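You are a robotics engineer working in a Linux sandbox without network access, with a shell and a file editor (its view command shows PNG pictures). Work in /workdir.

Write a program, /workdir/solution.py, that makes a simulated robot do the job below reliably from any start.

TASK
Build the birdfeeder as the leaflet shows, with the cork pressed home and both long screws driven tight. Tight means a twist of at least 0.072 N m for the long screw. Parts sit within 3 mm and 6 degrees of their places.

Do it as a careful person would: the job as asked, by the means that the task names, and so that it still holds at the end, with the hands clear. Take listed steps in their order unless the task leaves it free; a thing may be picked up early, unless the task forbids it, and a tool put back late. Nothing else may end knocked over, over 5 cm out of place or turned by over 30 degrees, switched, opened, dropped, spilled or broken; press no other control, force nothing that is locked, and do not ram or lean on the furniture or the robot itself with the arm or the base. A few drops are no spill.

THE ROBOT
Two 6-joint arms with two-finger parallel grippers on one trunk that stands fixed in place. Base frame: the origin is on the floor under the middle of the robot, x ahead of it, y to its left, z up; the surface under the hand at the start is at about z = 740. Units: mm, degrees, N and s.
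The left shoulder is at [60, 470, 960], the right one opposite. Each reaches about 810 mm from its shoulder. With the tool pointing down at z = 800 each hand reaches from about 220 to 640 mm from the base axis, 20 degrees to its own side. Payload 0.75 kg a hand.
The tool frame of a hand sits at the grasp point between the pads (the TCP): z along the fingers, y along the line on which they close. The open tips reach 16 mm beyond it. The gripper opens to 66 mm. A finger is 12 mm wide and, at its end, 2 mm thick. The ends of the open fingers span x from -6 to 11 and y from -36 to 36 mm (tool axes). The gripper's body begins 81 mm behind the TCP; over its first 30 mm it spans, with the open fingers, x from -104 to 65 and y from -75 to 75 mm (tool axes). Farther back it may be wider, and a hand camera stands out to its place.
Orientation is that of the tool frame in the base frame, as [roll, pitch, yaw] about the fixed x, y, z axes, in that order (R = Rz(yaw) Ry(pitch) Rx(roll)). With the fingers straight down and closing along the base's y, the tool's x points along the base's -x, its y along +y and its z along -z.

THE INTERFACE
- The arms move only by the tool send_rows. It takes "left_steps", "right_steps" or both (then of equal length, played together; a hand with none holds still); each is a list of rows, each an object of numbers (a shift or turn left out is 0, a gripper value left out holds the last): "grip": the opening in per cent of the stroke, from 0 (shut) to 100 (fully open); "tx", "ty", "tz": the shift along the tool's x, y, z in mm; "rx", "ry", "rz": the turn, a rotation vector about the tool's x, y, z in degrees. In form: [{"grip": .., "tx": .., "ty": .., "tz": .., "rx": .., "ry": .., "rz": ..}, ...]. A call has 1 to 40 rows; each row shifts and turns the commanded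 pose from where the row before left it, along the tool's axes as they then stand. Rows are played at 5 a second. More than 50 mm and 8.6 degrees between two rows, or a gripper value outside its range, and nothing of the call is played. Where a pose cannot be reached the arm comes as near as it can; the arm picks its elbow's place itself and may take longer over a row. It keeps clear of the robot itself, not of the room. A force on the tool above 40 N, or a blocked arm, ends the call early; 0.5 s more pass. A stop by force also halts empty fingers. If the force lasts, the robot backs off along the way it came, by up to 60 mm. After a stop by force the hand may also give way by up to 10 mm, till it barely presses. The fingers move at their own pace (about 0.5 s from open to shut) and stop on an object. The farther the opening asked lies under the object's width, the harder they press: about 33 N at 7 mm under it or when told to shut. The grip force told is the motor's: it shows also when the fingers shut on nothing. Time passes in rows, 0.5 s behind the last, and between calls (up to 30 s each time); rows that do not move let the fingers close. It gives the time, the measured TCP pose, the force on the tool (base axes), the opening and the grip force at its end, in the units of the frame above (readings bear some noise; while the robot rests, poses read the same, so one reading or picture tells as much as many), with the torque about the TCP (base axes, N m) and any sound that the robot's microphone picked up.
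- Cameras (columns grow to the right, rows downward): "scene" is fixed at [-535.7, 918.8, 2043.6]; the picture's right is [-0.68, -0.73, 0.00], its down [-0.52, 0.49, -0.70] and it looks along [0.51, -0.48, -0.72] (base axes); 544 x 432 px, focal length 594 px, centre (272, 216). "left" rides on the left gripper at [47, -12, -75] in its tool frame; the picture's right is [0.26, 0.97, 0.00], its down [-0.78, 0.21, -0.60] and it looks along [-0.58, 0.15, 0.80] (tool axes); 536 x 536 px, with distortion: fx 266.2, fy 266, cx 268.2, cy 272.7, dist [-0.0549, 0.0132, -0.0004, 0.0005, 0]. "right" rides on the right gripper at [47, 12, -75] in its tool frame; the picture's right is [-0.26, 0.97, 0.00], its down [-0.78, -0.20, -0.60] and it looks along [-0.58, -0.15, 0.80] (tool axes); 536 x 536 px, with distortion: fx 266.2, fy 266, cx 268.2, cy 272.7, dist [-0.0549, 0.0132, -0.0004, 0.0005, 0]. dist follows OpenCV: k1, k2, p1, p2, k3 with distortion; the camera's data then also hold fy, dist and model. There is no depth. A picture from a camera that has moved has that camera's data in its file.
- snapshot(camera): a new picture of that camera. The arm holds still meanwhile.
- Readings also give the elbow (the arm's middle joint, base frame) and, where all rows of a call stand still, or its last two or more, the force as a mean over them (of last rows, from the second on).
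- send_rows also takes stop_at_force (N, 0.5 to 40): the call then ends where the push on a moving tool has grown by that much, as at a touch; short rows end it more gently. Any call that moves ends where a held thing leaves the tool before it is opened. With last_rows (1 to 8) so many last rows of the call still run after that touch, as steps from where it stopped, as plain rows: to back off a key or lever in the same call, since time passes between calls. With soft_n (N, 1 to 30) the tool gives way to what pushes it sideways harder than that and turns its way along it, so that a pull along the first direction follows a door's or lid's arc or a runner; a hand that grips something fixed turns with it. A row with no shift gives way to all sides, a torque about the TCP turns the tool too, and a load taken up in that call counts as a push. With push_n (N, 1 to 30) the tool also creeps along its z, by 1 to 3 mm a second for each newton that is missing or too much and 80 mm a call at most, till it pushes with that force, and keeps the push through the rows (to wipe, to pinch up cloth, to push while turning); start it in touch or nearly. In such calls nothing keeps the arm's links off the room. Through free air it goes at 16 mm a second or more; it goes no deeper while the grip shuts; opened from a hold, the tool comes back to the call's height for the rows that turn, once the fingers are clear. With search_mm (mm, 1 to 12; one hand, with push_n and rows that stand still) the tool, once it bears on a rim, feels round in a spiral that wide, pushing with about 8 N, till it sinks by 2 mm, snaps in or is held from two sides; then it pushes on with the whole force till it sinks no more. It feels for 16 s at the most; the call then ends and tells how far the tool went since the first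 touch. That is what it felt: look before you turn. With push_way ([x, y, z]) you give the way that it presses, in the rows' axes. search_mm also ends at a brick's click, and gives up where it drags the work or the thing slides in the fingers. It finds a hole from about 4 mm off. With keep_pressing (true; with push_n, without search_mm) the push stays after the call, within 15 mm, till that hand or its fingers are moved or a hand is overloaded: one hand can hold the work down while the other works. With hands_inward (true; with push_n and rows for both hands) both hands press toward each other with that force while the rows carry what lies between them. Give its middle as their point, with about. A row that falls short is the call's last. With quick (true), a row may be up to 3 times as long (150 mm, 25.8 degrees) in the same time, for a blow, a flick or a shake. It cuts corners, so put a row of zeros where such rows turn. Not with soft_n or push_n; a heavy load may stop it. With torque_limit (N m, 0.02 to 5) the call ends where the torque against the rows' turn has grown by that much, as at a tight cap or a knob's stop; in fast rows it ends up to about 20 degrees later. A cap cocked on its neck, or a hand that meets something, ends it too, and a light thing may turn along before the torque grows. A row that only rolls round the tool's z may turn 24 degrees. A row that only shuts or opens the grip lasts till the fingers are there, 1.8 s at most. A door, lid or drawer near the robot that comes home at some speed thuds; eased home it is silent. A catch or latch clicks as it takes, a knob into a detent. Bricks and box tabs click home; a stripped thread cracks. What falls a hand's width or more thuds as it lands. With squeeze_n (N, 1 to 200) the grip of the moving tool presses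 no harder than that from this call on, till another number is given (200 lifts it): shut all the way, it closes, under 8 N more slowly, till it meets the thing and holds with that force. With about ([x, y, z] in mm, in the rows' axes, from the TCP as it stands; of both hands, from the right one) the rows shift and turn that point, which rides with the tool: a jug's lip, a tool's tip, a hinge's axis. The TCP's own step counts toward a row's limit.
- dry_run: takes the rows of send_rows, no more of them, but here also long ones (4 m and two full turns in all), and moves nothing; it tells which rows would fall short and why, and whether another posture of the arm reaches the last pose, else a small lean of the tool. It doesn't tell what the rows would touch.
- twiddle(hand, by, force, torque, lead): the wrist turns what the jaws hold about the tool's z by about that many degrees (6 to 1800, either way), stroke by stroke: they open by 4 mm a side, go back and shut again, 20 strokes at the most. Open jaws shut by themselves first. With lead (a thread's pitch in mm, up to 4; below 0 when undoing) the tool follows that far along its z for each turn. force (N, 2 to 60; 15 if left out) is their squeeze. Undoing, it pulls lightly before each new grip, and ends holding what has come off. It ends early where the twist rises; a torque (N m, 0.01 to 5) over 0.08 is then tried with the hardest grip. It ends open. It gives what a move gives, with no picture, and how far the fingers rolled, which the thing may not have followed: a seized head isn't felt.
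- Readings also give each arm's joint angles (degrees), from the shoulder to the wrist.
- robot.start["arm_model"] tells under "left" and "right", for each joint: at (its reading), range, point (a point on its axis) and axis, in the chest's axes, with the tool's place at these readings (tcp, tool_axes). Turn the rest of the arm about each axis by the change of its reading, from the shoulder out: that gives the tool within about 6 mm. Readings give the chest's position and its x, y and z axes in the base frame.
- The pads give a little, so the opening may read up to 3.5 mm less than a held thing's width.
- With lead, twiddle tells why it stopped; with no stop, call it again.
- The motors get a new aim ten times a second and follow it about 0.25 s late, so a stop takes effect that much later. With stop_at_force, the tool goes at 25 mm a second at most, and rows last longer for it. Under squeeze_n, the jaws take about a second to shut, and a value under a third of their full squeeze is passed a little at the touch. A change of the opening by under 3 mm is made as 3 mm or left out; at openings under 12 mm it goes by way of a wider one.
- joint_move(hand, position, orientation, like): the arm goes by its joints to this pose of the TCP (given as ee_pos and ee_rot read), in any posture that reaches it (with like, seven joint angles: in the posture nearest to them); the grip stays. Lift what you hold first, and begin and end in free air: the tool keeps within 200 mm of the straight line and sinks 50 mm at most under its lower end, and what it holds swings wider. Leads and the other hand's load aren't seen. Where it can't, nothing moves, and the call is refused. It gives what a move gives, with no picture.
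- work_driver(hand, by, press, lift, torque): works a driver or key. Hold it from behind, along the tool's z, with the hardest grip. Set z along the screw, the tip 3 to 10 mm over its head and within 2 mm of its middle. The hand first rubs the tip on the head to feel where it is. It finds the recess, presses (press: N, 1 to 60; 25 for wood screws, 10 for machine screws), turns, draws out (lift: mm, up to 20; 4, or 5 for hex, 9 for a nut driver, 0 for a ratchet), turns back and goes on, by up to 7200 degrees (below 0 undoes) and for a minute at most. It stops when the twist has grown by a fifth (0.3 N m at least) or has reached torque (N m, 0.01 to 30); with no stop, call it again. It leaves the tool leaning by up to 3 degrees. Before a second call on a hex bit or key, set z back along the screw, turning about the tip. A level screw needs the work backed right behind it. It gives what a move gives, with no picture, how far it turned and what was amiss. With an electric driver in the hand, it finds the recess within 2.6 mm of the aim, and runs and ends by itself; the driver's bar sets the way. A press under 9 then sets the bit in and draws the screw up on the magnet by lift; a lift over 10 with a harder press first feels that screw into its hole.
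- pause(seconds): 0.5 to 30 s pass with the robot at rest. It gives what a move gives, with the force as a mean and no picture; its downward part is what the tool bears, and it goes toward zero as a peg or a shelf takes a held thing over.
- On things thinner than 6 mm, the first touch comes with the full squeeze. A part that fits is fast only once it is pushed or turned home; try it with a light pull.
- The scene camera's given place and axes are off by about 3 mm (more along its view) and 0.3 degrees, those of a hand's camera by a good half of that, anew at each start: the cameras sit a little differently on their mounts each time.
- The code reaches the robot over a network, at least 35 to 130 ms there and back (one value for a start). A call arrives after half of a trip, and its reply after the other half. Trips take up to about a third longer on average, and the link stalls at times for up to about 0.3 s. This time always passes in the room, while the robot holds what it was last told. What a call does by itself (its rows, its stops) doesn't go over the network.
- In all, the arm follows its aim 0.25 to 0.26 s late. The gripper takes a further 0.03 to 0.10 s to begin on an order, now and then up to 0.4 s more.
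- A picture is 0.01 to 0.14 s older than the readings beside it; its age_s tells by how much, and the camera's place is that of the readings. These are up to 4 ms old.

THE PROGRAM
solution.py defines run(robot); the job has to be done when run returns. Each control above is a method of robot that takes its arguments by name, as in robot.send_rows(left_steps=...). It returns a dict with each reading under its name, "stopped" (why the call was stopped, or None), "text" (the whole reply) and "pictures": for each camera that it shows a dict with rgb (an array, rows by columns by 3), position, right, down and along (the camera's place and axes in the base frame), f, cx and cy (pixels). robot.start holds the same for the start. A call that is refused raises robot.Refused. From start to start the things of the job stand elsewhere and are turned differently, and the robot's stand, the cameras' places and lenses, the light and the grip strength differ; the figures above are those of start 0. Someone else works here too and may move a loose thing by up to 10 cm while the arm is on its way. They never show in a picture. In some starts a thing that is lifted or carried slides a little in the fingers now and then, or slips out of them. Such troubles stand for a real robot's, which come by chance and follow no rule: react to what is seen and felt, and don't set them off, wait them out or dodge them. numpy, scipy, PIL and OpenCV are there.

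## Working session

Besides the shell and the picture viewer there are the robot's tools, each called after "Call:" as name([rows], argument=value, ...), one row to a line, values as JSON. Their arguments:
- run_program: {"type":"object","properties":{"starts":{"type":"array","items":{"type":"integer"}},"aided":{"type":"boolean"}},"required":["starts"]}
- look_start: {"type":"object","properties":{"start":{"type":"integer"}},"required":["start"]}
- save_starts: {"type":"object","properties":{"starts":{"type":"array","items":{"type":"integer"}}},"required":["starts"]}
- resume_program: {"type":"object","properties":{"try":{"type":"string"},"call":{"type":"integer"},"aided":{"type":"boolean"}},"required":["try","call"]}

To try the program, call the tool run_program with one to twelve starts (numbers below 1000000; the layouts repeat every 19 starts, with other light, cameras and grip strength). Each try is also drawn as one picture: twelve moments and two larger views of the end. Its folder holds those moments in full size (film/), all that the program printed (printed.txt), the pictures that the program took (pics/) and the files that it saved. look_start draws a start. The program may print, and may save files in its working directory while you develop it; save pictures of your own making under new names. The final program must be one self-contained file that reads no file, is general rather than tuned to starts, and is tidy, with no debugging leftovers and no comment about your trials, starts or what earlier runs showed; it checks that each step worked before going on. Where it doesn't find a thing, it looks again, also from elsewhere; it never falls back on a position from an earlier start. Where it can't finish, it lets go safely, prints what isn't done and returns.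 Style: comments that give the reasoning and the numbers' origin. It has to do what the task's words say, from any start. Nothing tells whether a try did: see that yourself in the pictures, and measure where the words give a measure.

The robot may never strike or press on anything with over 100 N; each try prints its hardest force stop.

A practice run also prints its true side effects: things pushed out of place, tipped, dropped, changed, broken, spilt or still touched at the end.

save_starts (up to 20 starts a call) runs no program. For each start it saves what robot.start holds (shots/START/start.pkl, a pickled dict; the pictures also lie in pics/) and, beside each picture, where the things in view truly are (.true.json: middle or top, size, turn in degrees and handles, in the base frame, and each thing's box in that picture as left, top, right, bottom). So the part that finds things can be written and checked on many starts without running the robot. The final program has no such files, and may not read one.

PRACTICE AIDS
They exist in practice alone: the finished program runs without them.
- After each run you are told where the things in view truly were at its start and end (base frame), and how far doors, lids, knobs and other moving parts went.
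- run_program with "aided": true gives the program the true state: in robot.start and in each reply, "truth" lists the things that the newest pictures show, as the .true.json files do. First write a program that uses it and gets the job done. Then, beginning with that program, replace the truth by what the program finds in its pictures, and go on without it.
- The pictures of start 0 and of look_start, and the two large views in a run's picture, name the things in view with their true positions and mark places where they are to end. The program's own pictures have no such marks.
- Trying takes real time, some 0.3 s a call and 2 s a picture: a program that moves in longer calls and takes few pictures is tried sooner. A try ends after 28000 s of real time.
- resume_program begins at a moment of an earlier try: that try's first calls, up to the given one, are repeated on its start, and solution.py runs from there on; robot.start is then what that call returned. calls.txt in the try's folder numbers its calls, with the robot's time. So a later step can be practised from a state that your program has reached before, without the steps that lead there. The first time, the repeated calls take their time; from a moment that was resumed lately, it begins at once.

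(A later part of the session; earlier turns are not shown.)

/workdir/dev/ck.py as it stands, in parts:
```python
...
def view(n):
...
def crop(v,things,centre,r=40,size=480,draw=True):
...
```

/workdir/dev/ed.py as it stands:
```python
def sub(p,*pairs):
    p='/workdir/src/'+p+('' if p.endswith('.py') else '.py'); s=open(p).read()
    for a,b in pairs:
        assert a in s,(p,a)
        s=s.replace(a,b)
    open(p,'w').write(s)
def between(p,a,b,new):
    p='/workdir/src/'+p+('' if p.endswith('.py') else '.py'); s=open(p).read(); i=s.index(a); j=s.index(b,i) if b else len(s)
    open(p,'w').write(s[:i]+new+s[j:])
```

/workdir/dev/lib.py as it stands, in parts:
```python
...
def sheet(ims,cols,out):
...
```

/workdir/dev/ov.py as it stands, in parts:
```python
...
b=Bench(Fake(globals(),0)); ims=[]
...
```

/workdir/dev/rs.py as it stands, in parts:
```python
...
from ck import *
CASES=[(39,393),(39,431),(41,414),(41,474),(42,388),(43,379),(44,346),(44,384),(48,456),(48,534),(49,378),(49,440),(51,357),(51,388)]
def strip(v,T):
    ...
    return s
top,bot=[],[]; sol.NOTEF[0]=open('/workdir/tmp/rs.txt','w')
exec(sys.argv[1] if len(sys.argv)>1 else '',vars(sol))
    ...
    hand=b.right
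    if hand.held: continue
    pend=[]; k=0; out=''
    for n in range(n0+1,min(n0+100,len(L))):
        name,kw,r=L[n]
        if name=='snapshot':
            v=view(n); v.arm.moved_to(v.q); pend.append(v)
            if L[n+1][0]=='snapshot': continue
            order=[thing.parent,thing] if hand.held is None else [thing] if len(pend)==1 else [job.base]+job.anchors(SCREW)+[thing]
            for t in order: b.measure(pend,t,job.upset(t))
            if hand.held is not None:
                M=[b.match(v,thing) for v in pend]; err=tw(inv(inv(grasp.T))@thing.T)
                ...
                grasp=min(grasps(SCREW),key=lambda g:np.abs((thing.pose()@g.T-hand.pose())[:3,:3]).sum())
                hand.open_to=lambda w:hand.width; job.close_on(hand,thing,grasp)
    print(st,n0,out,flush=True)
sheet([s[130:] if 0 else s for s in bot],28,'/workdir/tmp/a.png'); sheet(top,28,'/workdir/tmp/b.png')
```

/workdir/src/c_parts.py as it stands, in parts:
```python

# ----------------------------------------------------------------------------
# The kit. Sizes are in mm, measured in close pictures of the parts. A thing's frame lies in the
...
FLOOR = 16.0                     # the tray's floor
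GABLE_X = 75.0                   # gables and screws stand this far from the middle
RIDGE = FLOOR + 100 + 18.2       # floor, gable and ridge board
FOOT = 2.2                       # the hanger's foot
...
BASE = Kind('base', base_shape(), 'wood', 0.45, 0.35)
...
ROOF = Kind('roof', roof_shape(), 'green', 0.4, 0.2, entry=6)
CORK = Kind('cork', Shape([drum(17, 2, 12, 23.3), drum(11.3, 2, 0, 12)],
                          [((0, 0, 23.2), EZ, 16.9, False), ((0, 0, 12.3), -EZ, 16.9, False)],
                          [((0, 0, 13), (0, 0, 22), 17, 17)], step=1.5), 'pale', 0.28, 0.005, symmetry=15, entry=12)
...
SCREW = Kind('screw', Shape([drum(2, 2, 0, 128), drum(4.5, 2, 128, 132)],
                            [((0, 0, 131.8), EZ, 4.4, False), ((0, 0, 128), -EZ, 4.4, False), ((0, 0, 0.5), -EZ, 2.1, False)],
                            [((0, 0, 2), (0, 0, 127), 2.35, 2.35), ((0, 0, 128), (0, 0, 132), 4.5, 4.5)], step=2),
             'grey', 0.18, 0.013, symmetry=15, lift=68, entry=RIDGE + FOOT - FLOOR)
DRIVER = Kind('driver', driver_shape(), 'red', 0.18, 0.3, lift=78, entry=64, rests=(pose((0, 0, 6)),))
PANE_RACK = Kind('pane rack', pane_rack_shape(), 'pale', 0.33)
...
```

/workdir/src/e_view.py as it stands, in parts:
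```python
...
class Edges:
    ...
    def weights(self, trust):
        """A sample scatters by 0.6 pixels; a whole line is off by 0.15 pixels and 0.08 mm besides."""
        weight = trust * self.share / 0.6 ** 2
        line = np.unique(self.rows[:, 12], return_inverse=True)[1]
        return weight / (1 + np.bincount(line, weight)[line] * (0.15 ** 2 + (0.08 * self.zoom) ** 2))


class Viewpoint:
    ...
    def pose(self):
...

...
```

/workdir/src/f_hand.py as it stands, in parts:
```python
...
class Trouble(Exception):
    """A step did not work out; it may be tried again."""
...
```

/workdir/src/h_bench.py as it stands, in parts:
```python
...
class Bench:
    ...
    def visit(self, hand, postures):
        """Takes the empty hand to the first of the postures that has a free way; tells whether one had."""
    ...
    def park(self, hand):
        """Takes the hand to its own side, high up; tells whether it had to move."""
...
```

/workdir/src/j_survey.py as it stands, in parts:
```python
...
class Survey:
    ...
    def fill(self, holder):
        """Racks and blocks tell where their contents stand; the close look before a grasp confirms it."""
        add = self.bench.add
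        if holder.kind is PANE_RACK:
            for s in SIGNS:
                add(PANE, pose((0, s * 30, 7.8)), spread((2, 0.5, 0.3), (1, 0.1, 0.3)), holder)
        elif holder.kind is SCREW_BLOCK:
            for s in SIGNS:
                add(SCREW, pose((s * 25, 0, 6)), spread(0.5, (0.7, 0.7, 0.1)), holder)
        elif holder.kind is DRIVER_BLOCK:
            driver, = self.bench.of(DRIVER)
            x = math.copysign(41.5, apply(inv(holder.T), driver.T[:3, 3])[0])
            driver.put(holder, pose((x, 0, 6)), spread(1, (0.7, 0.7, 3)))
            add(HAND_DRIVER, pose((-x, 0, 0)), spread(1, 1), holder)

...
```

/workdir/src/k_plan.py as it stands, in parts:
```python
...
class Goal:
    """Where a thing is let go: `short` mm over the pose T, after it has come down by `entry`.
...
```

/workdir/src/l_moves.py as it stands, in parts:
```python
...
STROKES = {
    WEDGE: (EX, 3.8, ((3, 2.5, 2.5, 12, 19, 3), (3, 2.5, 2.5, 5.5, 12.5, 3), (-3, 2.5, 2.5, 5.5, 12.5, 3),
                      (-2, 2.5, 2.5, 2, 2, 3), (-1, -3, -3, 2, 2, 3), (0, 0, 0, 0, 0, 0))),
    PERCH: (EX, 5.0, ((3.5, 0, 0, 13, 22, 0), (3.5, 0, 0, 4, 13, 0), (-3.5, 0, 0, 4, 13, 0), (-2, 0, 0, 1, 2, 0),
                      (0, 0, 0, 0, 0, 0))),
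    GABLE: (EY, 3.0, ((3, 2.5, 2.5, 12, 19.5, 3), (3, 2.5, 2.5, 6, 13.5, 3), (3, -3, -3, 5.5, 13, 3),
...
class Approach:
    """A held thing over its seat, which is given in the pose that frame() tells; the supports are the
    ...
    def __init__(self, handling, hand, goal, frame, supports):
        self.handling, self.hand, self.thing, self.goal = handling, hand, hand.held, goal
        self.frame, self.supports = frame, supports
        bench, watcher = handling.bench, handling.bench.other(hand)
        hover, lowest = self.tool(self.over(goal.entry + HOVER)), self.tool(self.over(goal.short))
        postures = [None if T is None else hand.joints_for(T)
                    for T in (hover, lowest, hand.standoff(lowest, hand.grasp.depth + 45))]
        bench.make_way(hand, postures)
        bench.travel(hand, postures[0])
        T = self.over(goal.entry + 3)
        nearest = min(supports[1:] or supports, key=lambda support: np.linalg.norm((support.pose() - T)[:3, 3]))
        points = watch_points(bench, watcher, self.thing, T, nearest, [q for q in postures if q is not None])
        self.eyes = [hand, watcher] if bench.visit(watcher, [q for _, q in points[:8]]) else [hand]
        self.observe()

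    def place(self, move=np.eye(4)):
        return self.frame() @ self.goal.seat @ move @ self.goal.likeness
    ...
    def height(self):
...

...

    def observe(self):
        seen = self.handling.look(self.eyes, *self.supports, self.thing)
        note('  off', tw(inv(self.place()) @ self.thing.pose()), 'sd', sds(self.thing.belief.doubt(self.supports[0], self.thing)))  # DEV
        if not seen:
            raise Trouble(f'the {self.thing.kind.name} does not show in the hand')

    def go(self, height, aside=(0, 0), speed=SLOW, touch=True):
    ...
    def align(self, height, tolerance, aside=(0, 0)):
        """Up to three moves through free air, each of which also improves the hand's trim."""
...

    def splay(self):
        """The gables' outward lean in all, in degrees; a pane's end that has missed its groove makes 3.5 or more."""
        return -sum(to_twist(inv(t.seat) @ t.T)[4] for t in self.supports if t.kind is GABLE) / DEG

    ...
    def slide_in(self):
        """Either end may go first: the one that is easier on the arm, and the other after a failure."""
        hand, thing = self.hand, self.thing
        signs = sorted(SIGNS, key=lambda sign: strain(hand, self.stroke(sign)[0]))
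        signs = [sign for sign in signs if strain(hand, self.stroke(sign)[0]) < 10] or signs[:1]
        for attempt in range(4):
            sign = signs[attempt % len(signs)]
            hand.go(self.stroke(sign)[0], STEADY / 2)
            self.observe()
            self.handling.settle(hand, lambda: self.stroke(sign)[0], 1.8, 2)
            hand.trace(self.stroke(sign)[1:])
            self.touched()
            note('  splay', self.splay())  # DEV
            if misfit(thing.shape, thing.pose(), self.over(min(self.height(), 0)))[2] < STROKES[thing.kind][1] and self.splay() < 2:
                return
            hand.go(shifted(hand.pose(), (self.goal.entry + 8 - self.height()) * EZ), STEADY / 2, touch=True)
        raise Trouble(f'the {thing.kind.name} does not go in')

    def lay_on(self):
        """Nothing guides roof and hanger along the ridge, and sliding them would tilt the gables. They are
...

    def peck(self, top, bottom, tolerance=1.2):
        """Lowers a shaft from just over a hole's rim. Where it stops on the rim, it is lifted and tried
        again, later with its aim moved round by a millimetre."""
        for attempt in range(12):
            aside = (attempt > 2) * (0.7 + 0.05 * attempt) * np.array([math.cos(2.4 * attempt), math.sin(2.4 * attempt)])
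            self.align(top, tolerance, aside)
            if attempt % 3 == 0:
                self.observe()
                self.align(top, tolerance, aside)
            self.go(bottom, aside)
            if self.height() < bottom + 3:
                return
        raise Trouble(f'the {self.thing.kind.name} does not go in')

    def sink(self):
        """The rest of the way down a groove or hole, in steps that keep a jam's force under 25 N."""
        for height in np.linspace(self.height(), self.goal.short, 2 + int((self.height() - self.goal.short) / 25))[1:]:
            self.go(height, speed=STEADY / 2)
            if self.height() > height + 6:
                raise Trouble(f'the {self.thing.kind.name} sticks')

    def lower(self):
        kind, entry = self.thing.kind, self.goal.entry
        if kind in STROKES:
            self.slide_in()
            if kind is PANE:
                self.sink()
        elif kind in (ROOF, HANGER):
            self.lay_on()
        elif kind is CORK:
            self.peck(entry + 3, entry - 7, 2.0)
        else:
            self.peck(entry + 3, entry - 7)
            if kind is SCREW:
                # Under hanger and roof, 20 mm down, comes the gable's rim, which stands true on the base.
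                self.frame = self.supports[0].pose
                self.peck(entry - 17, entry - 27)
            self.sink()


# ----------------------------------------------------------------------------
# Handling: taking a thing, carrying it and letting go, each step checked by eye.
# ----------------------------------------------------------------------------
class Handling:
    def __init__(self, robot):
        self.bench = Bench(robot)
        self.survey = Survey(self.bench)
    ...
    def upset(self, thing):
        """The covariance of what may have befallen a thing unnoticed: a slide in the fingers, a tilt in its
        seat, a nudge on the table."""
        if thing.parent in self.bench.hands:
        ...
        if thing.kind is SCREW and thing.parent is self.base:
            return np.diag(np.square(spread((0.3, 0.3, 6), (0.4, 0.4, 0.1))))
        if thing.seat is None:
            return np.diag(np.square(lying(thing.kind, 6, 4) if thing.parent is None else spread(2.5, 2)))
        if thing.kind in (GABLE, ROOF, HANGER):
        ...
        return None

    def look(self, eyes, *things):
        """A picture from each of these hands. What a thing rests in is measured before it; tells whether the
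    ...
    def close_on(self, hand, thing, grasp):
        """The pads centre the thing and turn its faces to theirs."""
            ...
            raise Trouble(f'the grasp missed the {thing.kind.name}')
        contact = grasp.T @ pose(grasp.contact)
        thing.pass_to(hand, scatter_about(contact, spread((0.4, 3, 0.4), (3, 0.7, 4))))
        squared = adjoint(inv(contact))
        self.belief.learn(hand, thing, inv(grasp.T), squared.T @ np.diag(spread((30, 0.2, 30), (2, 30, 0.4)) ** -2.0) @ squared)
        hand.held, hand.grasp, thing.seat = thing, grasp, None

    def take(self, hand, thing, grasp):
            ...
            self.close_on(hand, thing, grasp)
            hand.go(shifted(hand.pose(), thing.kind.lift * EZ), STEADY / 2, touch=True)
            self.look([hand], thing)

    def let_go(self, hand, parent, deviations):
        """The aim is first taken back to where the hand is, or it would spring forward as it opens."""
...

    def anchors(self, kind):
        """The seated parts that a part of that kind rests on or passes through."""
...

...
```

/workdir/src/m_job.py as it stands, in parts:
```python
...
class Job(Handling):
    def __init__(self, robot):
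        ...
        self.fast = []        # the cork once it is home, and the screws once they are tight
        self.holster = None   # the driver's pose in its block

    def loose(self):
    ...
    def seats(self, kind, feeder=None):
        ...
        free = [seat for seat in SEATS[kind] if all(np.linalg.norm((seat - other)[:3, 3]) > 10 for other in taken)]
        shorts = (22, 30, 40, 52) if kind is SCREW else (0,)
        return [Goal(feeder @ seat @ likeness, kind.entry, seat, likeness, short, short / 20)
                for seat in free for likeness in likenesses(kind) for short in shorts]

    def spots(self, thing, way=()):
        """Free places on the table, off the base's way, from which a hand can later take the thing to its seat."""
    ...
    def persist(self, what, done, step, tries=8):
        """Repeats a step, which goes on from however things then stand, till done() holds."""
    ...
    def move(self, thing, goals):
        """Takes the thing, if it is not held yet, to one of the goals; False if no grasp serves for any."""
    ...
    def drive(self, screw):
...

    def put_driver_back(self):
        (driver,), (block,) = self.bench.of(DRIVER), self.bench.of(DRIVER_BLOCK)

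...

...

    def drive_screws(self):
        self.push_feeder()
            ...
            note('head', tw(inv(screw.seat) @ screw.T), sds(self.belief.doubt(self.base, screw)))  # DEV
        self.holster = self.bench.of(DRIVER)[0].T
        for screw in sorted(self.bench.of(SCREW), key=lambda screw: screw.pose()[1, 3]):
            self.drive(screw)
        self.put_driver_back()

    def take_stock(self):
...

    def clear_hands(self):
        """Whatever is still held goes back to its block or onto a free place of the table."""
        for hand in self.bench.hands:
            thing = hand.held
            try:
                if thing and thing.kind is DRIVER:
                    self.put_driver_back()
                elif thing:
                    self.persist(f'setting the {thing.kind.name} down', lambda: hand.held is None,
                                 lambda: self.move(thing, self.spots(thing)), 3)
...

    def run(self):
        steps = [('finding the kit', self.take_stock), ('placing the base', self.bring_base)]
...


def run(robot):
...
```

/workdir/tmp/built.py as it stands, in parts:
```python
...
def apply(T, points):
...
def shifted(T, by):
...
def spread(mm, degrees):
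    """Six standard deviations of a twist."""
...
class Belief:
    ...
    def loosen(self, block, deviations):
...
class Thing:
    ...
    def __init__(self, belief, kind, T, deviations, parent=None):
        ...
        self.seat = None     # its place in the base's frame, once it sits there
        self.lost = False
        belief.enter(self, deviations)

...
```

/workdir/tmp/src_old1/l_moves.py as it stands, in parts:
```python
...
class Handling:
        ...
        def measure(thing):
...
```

```bash
cd /workdir; python - <<'E' || exit
exec(open('dev/ed.py').read())
sub('e_view.py',("""        \"\"\"A sample scatters by 0.6 pixels; a whole line is off by 0.15 pixels and 0.08 mm besides.\"\"\"
        weight = trust * self.share / 0.6 ** 2
        line = np.unique(self.rows[:, 12], return_inverse=True)[1]
        return weight / (1 + np.bincount(line, weight)[line] * (0.15 ** 2 + (0.08 * self.zoom) ** 2))""",
"""        \"\"\"A sample scatters by 0.6 pixels; a whole line is off by 0.15 pixels and 0.08 mm besides, and a
        round thing's outline, which its shading blurs, by twice that.\"\"\"
        weight = trust * self.share / 0.6 ** 2
        line = np.unique(self.rows[:, 12], return_inverse=True)[1]
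        bias = np.hypot(0.15, 0.08 * self.zoom) * (1 + (self.rows[:, 12] < 0))
        return weight / (1 + np.bincount(line, weight)[line] * bias ** 2)"""))
sub('l_moves.py',("""        if thing.seat is None:
            return np.diag""","""        if thing.kind is SCREW:
            return None
        if thing.seat is None:
            return np.diag"""))
sub('../dev/rs.py',("(48,456),(48,534),","(48,412),(48,422),(48,449),(48,517),(48,526),"),
("            for t in order: b.measure(pend,t,job.upset(t))","""            if len(pend)==2: b.belief.loosen(thing.block,job.upset(thing))
            for t in order: b.measure(pend[::-1] if t is thing else pend,t,None if t is thing and len(pend)==1 else job.upset(t))"""),
("                hand.open_to=lambda w:hand.width; job.close_on(hand,thing,grasp)","                out+=' grip '+str(tw(inv(grasp.T)@inv(thing.pose())@hand.pose())[:3].round(1))\n                if hand.width<.6: break\n                hand.open_to=lambda w:hand.width; job.close_on(hand,thing,grasp)"),
("            v=view(n); v.arm","            if hand.held is None and L[n+1][0]=='snapshot' and 0: continue\n            v=view(n); v.arm"),
("n0+100","n0+70"))
E
time python dev/rs.py 2>&1 | tail -30 | cut -c1-260
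```

```text
39 393  grip [ 0.7  0.6 -0.9] | 72 (-1 0 -0) | 37 50 (-0 2 2) | 43 58 (-0 1 2) | 47 51 (-0 2 1)
39 431  grip [-3.   0.2  2.9] | 70 (-0 3 0) | 40 59 (-0 2 1) | 43 49 (-0 1 1) | 44 50 (-1 5 1) | 45 51 (-0 12 1) | 36 55 (-1 17 2) | 23 48 (0 25 9)
41 414  grip [-1.6 -0.6  4.8] | 55 (0 1 3) | 32 44 (1 3 3) | 36 49 (1 3 4) | 45 37 (1 2 4) | 31 49 (1 1 4) | 30 55 (2 3 3) | 31 47 (2 3 4)
41 474  grip [-1.7 -0.7  0.7] | 55 (-0 2 -1) | 28 44 (-0 3 1) | 29 41 (-0 3 1) | 39 41 (-0 2 1)
42 388  grip [-5.  -0.1  0. ] | 42 (-0 1 -3) | 47 46 (-0 2 -1) | 46 49 (-0 3 -2) | 43 49 (-1 2 -2) | 55 33 (0 2 -1) | 50 36 (0 3 -1) | 51 38 (0 12 -1) | 49 35 (3 26 -0)
43 379  grip [-2.3  0.9  1.2] | - (0 1 -1) | 39 48 (-0 1 1) | 42 58 (0 1 1) | 43 57 (0 1 1) | 44 65 (1 17 2) | 30 56 (6 50 9) | 35 58 (5 48 9) | 42 55 (3 46 11) | 40 50 (2 46 12)
44 346  grip [ 8.6  1.8 -1.7] | 36 (-0 0 4) | 39 55 (-0 1 4) | 36 55 (-0 1 4) | 36 57 (-0 2 4)
44 384  grip [-1.2  0.2  4. ] | 54 (-0 3 2) | 33 56 (-1 2 2) | 39 62 (-1 2 2) | 41 51 (-1 2 4)
48 412  grip [  7.4   1.8 -11.1]
48 422  grip [ 8.2 55.8 -8.5]
48 449  grip [ 5.5 52.4 -7.7] | 37 (4 2 -3) | 25 53 (4 1 -2) | 29 53 (4 1 -2) | 25 50 (6 12 -0) | 28 47 (3 19 1) | 26 50 (2 19 1)
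48 517  grip [  8.1   1.5 -10.2]
48 526  grip [-3.4  0.4  2.9] | 20 (2 4 -0) | 41 44 (1 2 1) | 48 42 (1 2 -3) | 43 44 (1 8 -2) | 40 47 (1 9 -2)
49 378  grip [ 4.4 -1.1 -2.9] | 73 (0 -2 0) | 43 56 (-0 -0 2) | 52 55 (-0 0 2) | 58 54 (0 -0 2) | 54 62 (3 4 2) | 56 52 (5 8 3)
49 440  grip [ 1.8 -0.5  0.7] | 65 (0 0 2) | 41 48 (1 3 4) | 54 48 (1 2 4) | 52 54 (1 2 3)
51 357  grip [-0.1 -0.  -1. ] | 38 (1 1 -1) | 65 59 (1 2 1) | 65 49 (1 2 0) | 63 58 (1 2 1)
51 388  grip [-2.2 -0.3  0.4] | 43 (-0 2 -1) | 63 50 (0 1 -0) | 63 46 (0 0 -1) | 59 37 (0 2 1) | 54 41 (0 3 1) | 54 46 (0 4 0)
real	0m55.505s
user	0m55.126s
sys	0m0.331s
```

View /workdir/tmp/a.png

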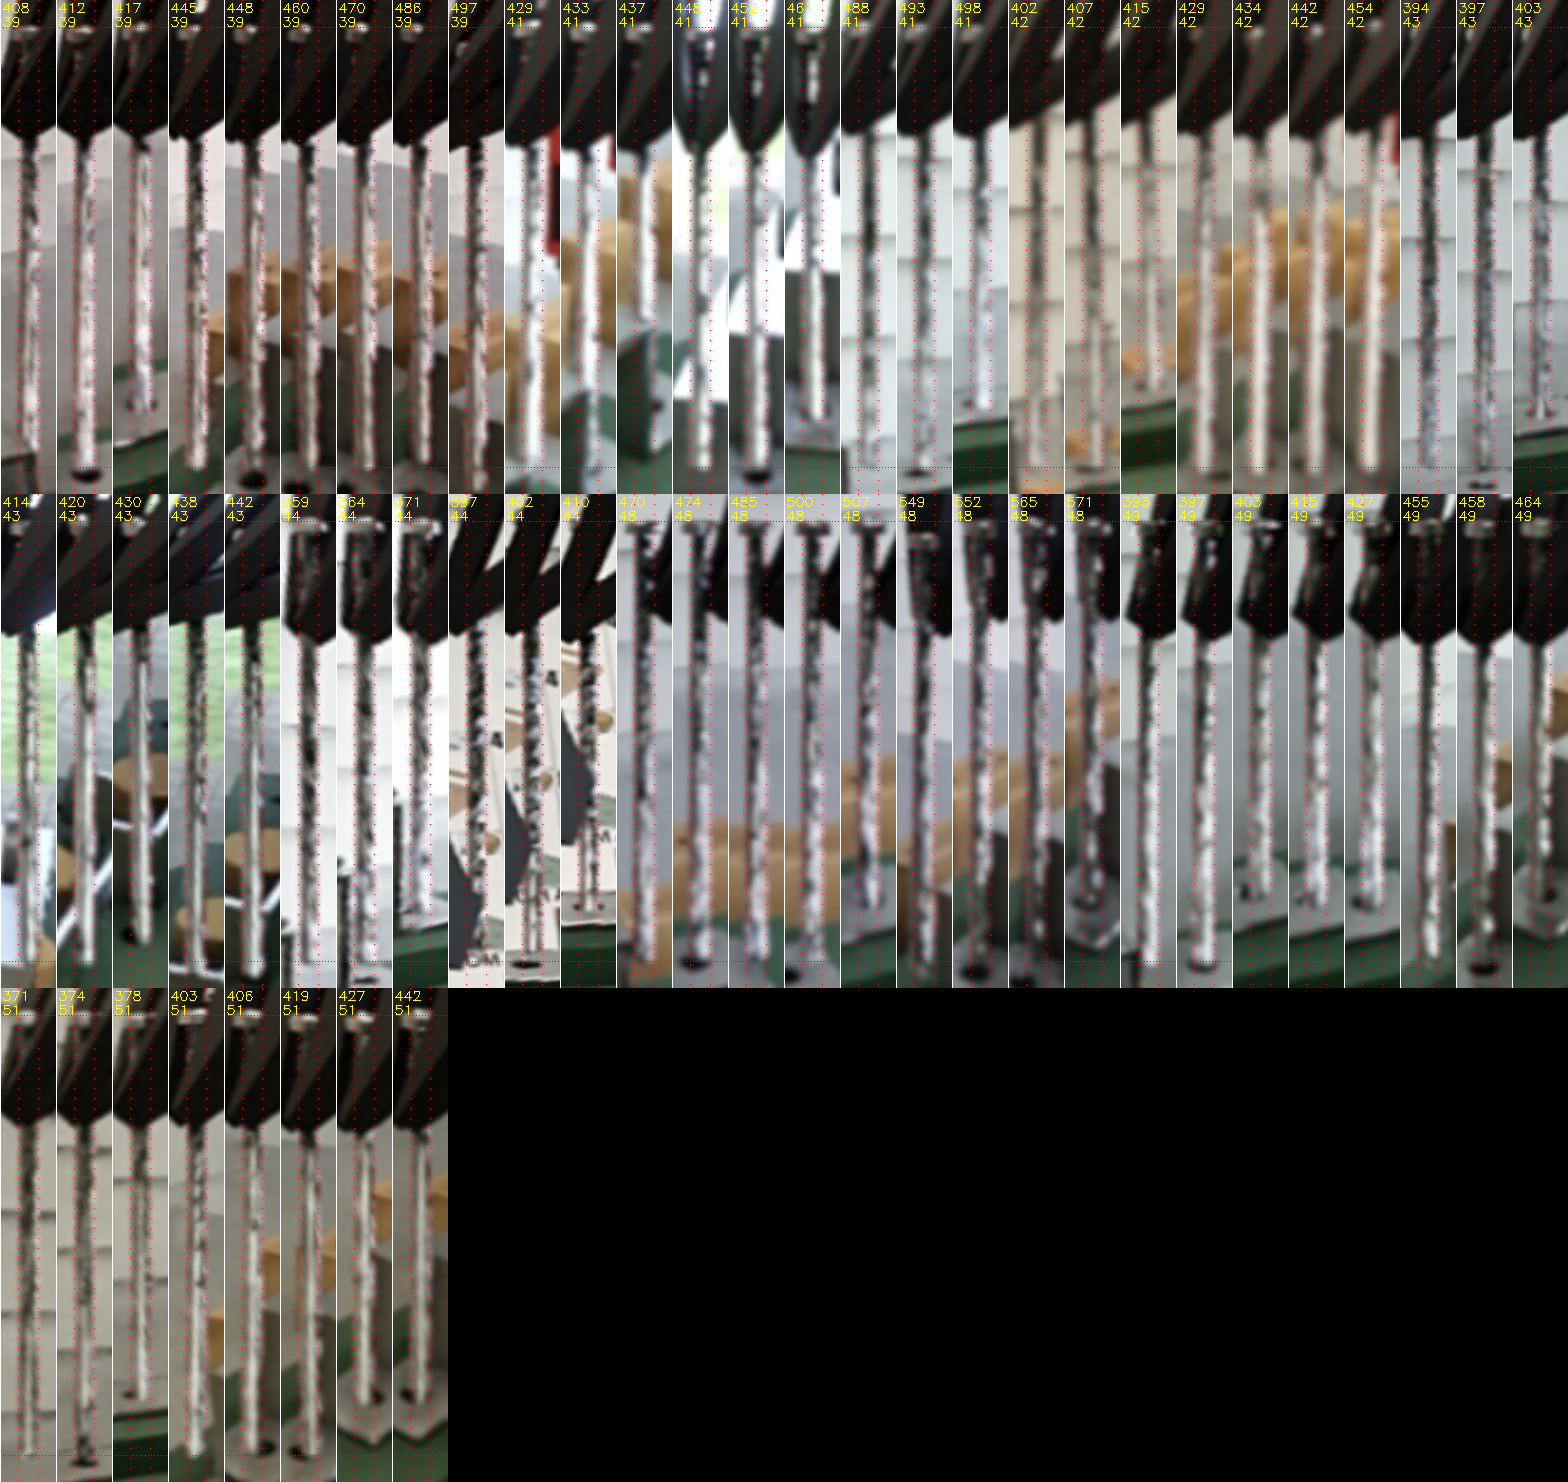

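```bash
cd /workdir; python dev/tr.py 027_start44 347 356 screw all | cut -c1-250;  grep -n "screw" tmp/rs.txt | sed -n '/grip/,$p' | grep -v " lr \| rl " | sed -n 28,42p;  python dev/ov.py 027_start44 349,351 480 both; cp tmp/a.png tmp/b.png;  python dev/ov.py 027_start48 415,417 480 both; python -c "
import cv2,numpy as np
a=cv2.imread('/workdir/tmp/a.png');b=cv2.imread('/workdir/tmp/b.png')
def f(a): return np.hstack([a[:480,480:960],a[480:960,:480]])
cv2.imwrite('/workdir/tmp/a.png',np.vstack([f(b),f(a)]))"
```

```text
347 send  || 
348 snap  see r screw block 183 [ 1.93 0.35 0.27 -0.04 0.01 0.67];  see r screw 91 [-0.14 0.32 -0.28 -0.98 0.14 -0.05] 
350 snap  see r screw block 226 [-0.35 -0.27 0.19 -0.02 -0. 0.1 ];  see r screw MOVED 137 > 170 [-0.2 1.61 -1.82 -0.75 1.24 0. ];  settle [ 3.88 -2.48 0.11] 
351 send  settle [ 1.55 -1.3 -1.96] 
352 send  settle [ 0.5 0.13 -1. ] 
353 send grip screw 2.40 [ 0.66 0.8 1.24 -0.08 0.23 -0.07] 
355 snap  see r screw 193 [-1.11 0. -0.05 0.08 0.53 -0.38] 
356 send  || scr(100 18 246 y-79 t11)
132:  see r screw  81 [-0.21 0.13 -0.26 -0.65 -0.3 -0.03]
133:  see r screw block  228 [-0.19 -0.14 0.26 -0.08 -0.  -0.05]
134:  see r screw  75 [ 0.06 -0.01 0.  -0.01 -0.02 0. ]
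135:grip screw 2.80 [-2.29 0.93 1.22 0.89 0.97 -0.81]
136:  see r screw  0 [0. 0. 0. 0. 0. 0.]
169:  see r screw block  183 [ 1.93 0.35 0.27 -0.04 0.01 0.67]
170:  see r screw  124 [-0.4  0.09 0.48 0.5 -0.96 0.03]
171:  see r screw block  229 [-0.35 -0.3  0.13 -0.02 -0.01 0.07]
172:  see r screw  130 [-0.12 0.08 -0.08 0.07 0.04 0. ]
173:grip screw 2.40 [ 8.55 1.81 -1.69 0.61 -2.93 -0.59]
174:  see r screw  124 [ 0.49 2.23 -0.13 1.  -0.21 -0.24]
187:  see r screw block  206 [-0.13 -0.57 -0.37 -0.01 -0.01 0.04]
188:  see r screw  131 [ 0.  0.12 -0.28 -0.67 0.3 -0.01]
189:  see r screw block  293 [-0.27 -0.06 0.38 -0.01 0.  -0.01]
190:  see r screw  176 [ 0.02 -0.04 -0.1 -0.01 -0.03 -0. ]Traceback (most recent call last):
  File "/workdir/dev/ov.py", line 15, in <module>
    (nm,p),=unpack(L[n-first][2])['pictures'].items(); h=getattr(b,nm); h.lens=Lens(p)
    ^^^^^^^
ValueError: not enough values to unpack (expected 1, got 0)
```

View /workdir/tmp/a.png

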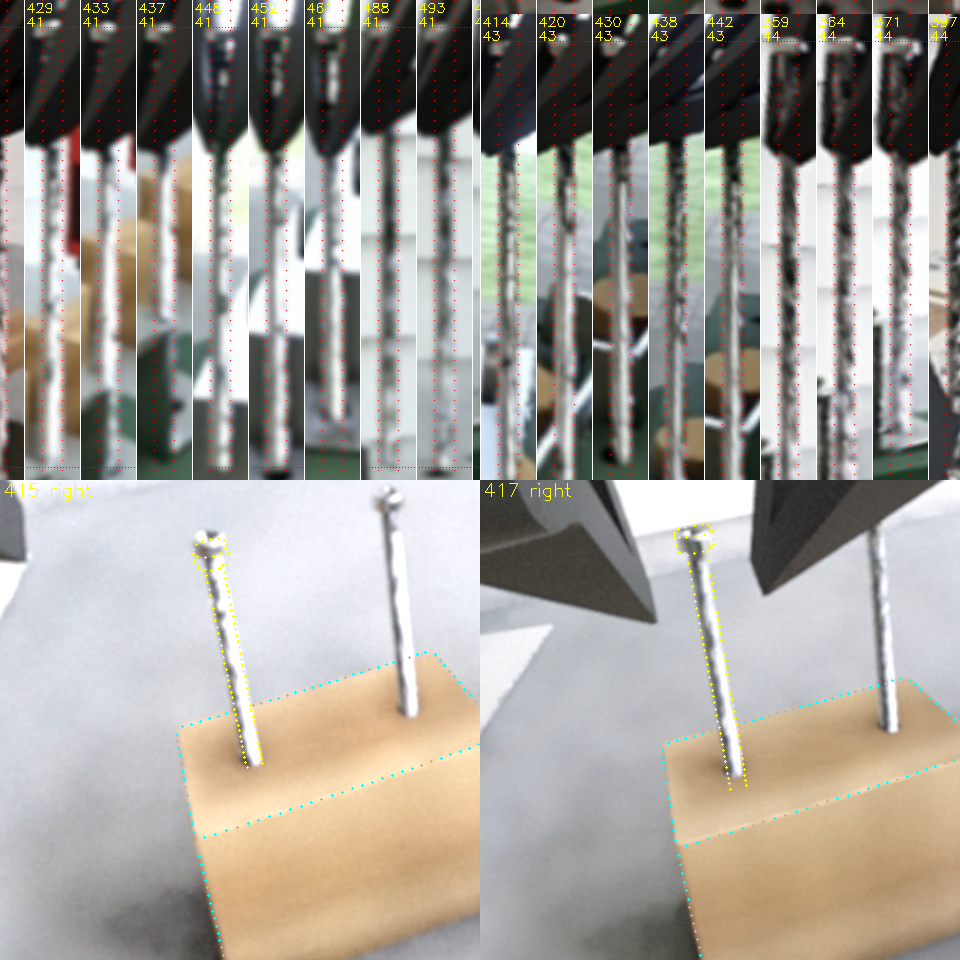

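```bash
cd /workdir; python - <<'E' || exit
exec(open('dev/ed.py').read())
sub('../dev/rs.py',("            if hand.held is not None:","""            if hand.held is None and len(pend)==1 and L[n+1][0]!='snapshot' and n<n0+6:
                pre.append(crop(v,[thing.parent,thing],thing.pose()[:3,3]+(0,0,60),115,380)); cv2.putText(pre[-1],'%d %d'%(st,n),(2,12),0,.45,(0,0,255))
                out+=' @'+str(apply(thing.pose(),(0,0,66)).round(1))
            if hand.held is not None:"""),("top,bot=[],[];","top,bot,pre=[],[],[];"),
("sheet(top,28,'/workdir/tmp/b.png')","sheet(top,28,'/workdir/tmp/b.png'); sheet(pre[1::2][:12],4,'/workdir/tmp/c.png')"),
("n0+70","n0+18"),("(48,422),(48,449),",""),
("    print(st,n0,out","    out+=str([t['centre'] for t in L[n0+2][2]['truth'] if t['name']=='long screw'])\n    print(st,n0,out"),
("    if hand.held: continue\n","    if hand.held: continue\n    thing.put(thing.parent,pose(np.r_[np.sign(thing.T[0,3])*25,0,6]),spread(0.4,(0.25,0.25,0.1)))\n"))
E
time python dev/rs.py 2>&1 | tail -30 | cut -c1-260
```

```text
39 393  @[ 530.2 -215.   811.4] @[ 531.  -215.   811.3] grip [ 1.3  0.7 -1.6] | 71 (-1 0 -0) | 37 50 (-0 2 2)[[530.0, -160.0, 812.0], [530.0, -210.0, 812.0]]
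39 431  @[ 530.9 -165.7  811.3] @[ 530.7 -165.7  811.4] grip [-2.4  0.3  2. ] | 69 (-0 3 -0) | 41 59 (-0 2 1) | 43 49 (-0 1 1)[[530.0, -160.0, 812.0], [340.0, -36.0, 820.0]]
41 414  @[ 532.6 -261.3  811.6] @[ 532.7 -261.4  811.5] grip [-1.1 -0.5  4.2] | 45 (-0 0 3) | 34 43 (1 1 5)[[530.0, -210.0, 812.0], [530.0, -260.0, 812.0]]
41 474  @[ 532.9 -210.9  811.7] @[ 532.9 -210.8  811.8] grip [-1.4 -0.5  0.2] | 56 (-0 2 -1) | 30 51 (-0 3 0)[[530.0, -210.0, 812.0], [338.0, 80.0, 820.0]]
42 388  @[ 586.8 -206.1  811.6] @[ 586.5 -206.2  811.6] grip [-5.5 -1.2  0.1] | 42 (-0 1 -4) | 46 46 (-0 1 -3)[[580.0, -160.0, 812.0], [580.0, -210.0, 812.0]]
43 379  @[ 538.1 -153.8  811.5] @[ 538.  -153.8  811.5] grip [-1.9  0.8  0.6] | 20 (-0 1 -1) | 37 46 (-0 1 0)[[530.0, -110.0, 812.0], [530.0, -160.0, 812.0]]
44 346  @[ 530.1 -257.   811.8] @[ 530.9 -257.8  811.6] grip [ 6.4  1.4 -1.6] | 46 (-1 -0 3) | 39 55 (-0 1 4)[[530.0, -210.0, 812.0], [530.0, -260.0, 812.0]]
44 384  @[ 530.  -206.3  811.6] @[ 530.  -206.4  811.5] grip [-0.6  0.3  3.3] | 48 (-1 3 2) | 33 56 (-1 2 1)[[530.0, -210.0, 812.0], [342.0, -77.0, 820.0]]
48 412  @[ 534.9 -117.   811.8] @[ 534.7 -117.   811.8] grip [  8.5   1.9 -11.8][[530.0, -110.0, 812.0], [530.0, -160.0, 812.0]]
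48 517  @[ 534.2 -166.6  811.4] @[ 534.1 -166.8  811.5] grip [  8.4   1.5 -10.5][[342.0, -41.0, 820.0], [530.0, -160.0, 812.0]]
48 526  @[ 532.  -165.1  811.8] @[ 532.1 -165.7  811.9] grip [ 4.   0.7 -7.4][[342.0, -41.0, 820.0], [531.0, -161.0, 812.0]]
49 378  @[ 533.6 -260.9  811.4] @[ 533.7 -261.2  811.5] grip [ 4.8 -1.1 -3.5] | 73 (-0 -2 0) | 44 57 (-0 -1 2)[[530.0, -210.0, 812.0], [530.0, -260.0, 812.0]]
49 440  @[ 534.3 -210.7  811.4] @[ 534.4 -210.7  811.4] grip [ 2.2 -0.4  0.2] | 66 (0 0 1) | 41 45 (1 2 4)[[530.0, -210.0, 812.0], [337.0, -69.0, 822.0]]
51 357  @[ 529.8 -262.8  812. ] @[ 529.7 -262.8  812.1] grip [ 1.4  0.1 -1.3] | 41 (1 2 -0) | 64 58 (1 2 1) | 65 49 (1 2 0)[[530.0, -210.0, 812.0], [530.0, -260.0, 812.0]]
51 388  @[ 529.8 -212.   811.6] @[ 529.8 -212.   811.6] grip [-1.7 -0.1  0.3] | 44 (-0 2 -1) | 62 53 (1 -0 1)[[530.0, -210.0, 812.0], [343.0, -84.0, 820.0]]
real	0m16.203s
user	0m15.960s
sys	0m0.230s
```

View /workdir/tmp/c.png

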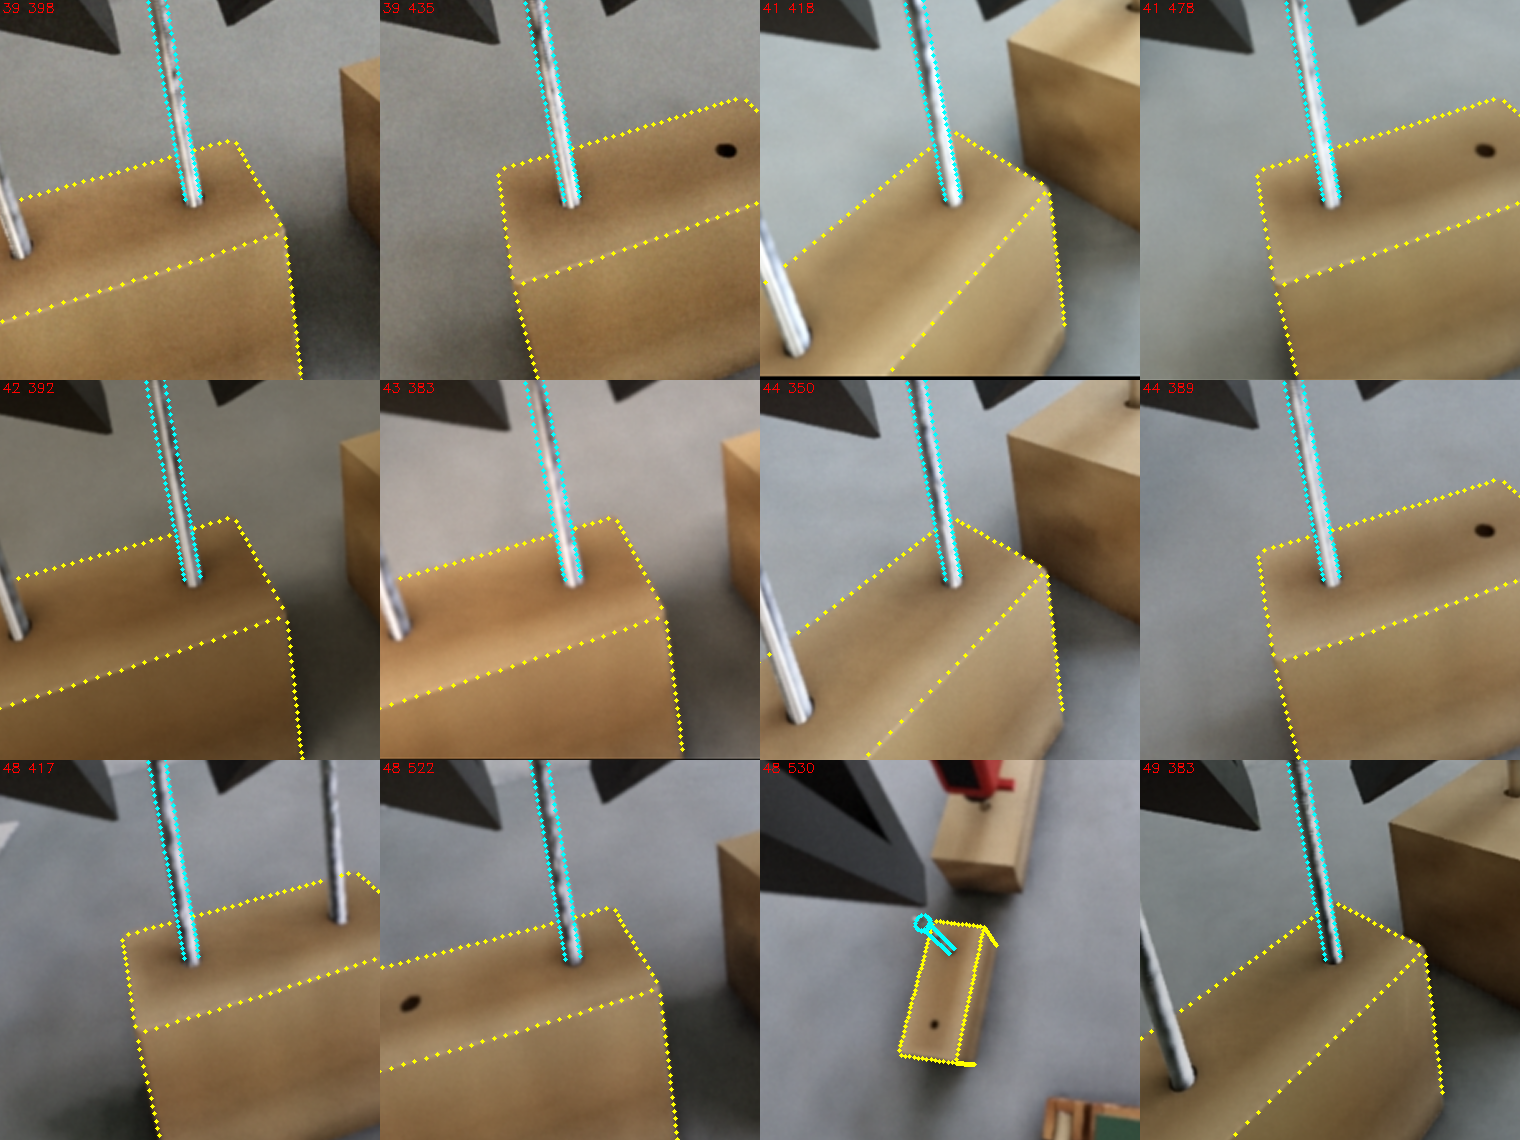

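```bash
cd /workdir; python - <<'E' || exit
exec(open('dev/ed.py').read())
sub('j_survey.py',("spread(0.5, (0.7, 0.7, 0.1)), holder)","spread(0.4, (0.25, 0.25, 0.1)), holder)"))
sub('c_parts.py',("""        self.lost = False
        belief.enter""","""        self.home = None     # the rack or block that it was taken from, and its pose in that
        self.lost = False
        belief.enter"""))
sub('l_moves.py',
("""        self.eyes = [hand, watcher] if bench.visit(watcher, [q for _, q in points[:8]]) else [hand]
""","""        self.eyes = [hand, watcher] if bench.visit(watcher, [q for _, q in points[:8]]) else [hand]
        if self.thing.kind is SCREW:
            self.eyes.reverse()  # its own hand's camera looks along the way that it swings
"""),
("""    def observe(self):
        seen =""","""    def observe(self):
        if self.thing.kind is SCREW:
            # A newton on its tip turns it between the pads, so what was known of it counts for little.
            self.thing.belief.loosen(self.thing.block, self.handling.upset(self.thing))
        seen ="""),
("""            hand.go(shifted(hand.pose(), (self.goal.entry + 8 - self.height()) * EZ), STEADY / 2, touch=True)
        raise""","""            self.lift_out()
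        raise"""),
("""    def splay(self):""","""    def lift_out(self):
        if self.height() < self.goal.entry + 5:
            self.hand.go(shifted(self.hand.pose(), (self.goal.entry + 8 - self.height()) * EZ), STEADY / 2, touch=True)

    def splay(self):"""),
("""        if thing.kind is SCREW:
            return None
""","""        if thing.kind is SCREW:
            return None  # the block is fixed and holds it straight
"""),
("""        contact = grasp.T @ pose(grasp.contact)
""","""        contact = grasp.T @ pose(grasp.contact)
        if thing.parent and thing.parent.kind not in (BASE, ROOF):
            thing.home = thing.parent, thing.T
"""),
("""            hand.go(shifted(hand.pose(), thing.kind.lift * EZ), STEADY / 2, touch=True)
            self.look([hand], thing)
""","""            hand.go(shifted(hand.pose(), thing.kind.lift * EZ), STEADY / 2, touch=True)
            if thing.kind is not SCREW:
                self.look([hand], thing)
"""),
("""    def anchors(self, kind):""","""    def put_back(self, hand):
        \"\"\"Stands the held thing in the rack or block that it came from.\"\"\"
        holder, T = hand.held.home
        Approach(self, hand, Goal(holder.pose() @ T, 2 * holder.shape.half[2] - T[2, 3], T), holder.pose, [holder]).lower()
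        self.let_go(hand, holder, spread(0.6, 0.5))

    def anchors(self, kind):"""))
between('l_moves.py',"    def peck(self","    def sink(self",'''    def peck(self, rim, depths=(5, 11), tolerance=1.2):
        """Lowers a shaft from just over a hole's rim, a short way first: pressed on the rim, the arm springs
        aside. Where it stops, it is lifted and measured again, and later aimed a millimetre off, all round."""
        for attempt in range(8):
            aside = (attempt > 2) * np.array([math.cos(2.4 * attempt), math.sin(2.4 * attempt)])
            self.align(rim + 3, 2.5 * tolerance, aside)
            self.observe()
            self.align(rim + 3, tolerance, aside)
            for depth in depths:
                self.go(rim - depth, aside)
                if self.height() > rim - depth + 3.2:
                    break
            else:
                return
        raise Trouble(f'the {self.thing.kind.name} does not go in')

''')
between('l_moves.py',"    def lower(self)","# ---------",'''    def lower(self):
        """If it fails, the thing is drawn straight out again, so that no later move drags the work along."""
        kind, entry = self.thing.kind, self.goal.entry
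        try:
            if self.supports[0].kind is not BASE:
                self.peck(entry)
            elif kind in STROKES:
                self.slide_in()
            elif kind is CORK:
                self.peck(entry, (7,), 2.0)
            elif kind is SCREW:
                self.peck(entry)
                # Under hanger and roof comes the gable's rim, which stands true on the base.
                self.frame = self.supports[0].pose
                self.peck(GABLE_HEIGHT)
            else:
                self.lay_on()
            if entry > 10:
                self.sink()
        except Trouble:
            self.lift_out()
            raise


''')
sub('c_parts.py',("RIDGE = FLOOR + 100 + 18.2       # floor, gable and ridge board","GABLE_HEIGHT = 100.0\nRIDGE = FLOOR + GABLE_HEIGHT + 18.2   # the top of the roof's ridge board"),
("""'red', 0.18, 0.3, lift=78, entry=64, rests""","""'red', 0.18, 0.3, lift=78, rests"""))
sub('m_job.py',("""        shorts = (22, 30, 40, 52) if kind is SCREW else (0,)
        return [Goal(feeder @ seat @ likeness, kind.entry, seat, likeness, short, short / 20)
                for seat in free for likeness in likenesses(kind) for short in shorts]""",
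"""        # A screw slides the last part of its way by itself: lower down, the fingers would meet the hanger.
        short = 58 if kind is SCREW else 0
        return [Goal(feeder @ seat @ likeness, kind.entry, seat, likeness, short) for seat in free for likeness in likenesses(kind)]"""),
("""        self.holster = None   # the driver's pose in its block
""",""),
("""        self.holster = self.bench.of(DRIVER)[0].T
""",""),
("""            self.drive(screw)
        self.put_driver_back()
""","""            self.drive(screw)
        self.put_away(self.bench.right)
"""))
between('m_job.py',"    def put_driver_back","    def drive_screws",'''    def put_away(self, hand):
        """What the hand holds goes back where it came from, or onto a free place of the table."""
        thing = hand.held
        if thing:
            step = functools.partial(self.put_back, hand) if thing.home else lambda: self.move(thing, self.spots(thing))
            self.persist(f'putting the {thing.kind.name} away', lambda: hand.held is None, step, 4)

''')
between('m_job.py',"    def clear_hands","    def run(self)",'''    def clear_hands(self):
        for hand in self.bench.hands:
            try:
                self.put_away(hand)
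                self.bench.park(hand)
            except Trouble as trouble:
                print(f'Not clear: {trouble}')

''')
E
sed -n '/def lower/,/^# ----/p' src/l_moves.py | head -5; cat dev/ed.py; cat runs/027_start38/printed.txt | head; ls runs/027_start38 runs/027_start38/pics | head -40
```

```text
Traceback (most recent call last):
  File "<stdin>", line 3, in <module>
  File "<string>", line 4, in sub
AssertionError: ('/workdir/src/c_parts.py', '        self.lost = False\n        belief.enter')
```

```bash
cd /workdir; cat dev/ed.py; grep -n "self.lost = False" src/*.py; git status 2>&1 | head -3
```

```text
def sub(p,*pairs):
    p='/workdir/src/'+p+('' if p.endswith('.py') else '.py'); s=open(p).read()
    for a,b in pairs:
        assert a in s,(p,a)
        s=s.replace(a,b)
    open(p,'w').write(s)
def between(p,a,b,new):
    p='/workdir/src/'+p+('' if p.endswith('.py') else '.py'); s=open(p).read(); i=s.index(a); j=s.index(b,i) if b else len(s)
    open(p,'w').write(s[:i]+new+s[j:])
src/d_arm.py:69:        self.lost = False
bash: line 227: git: command not found
```

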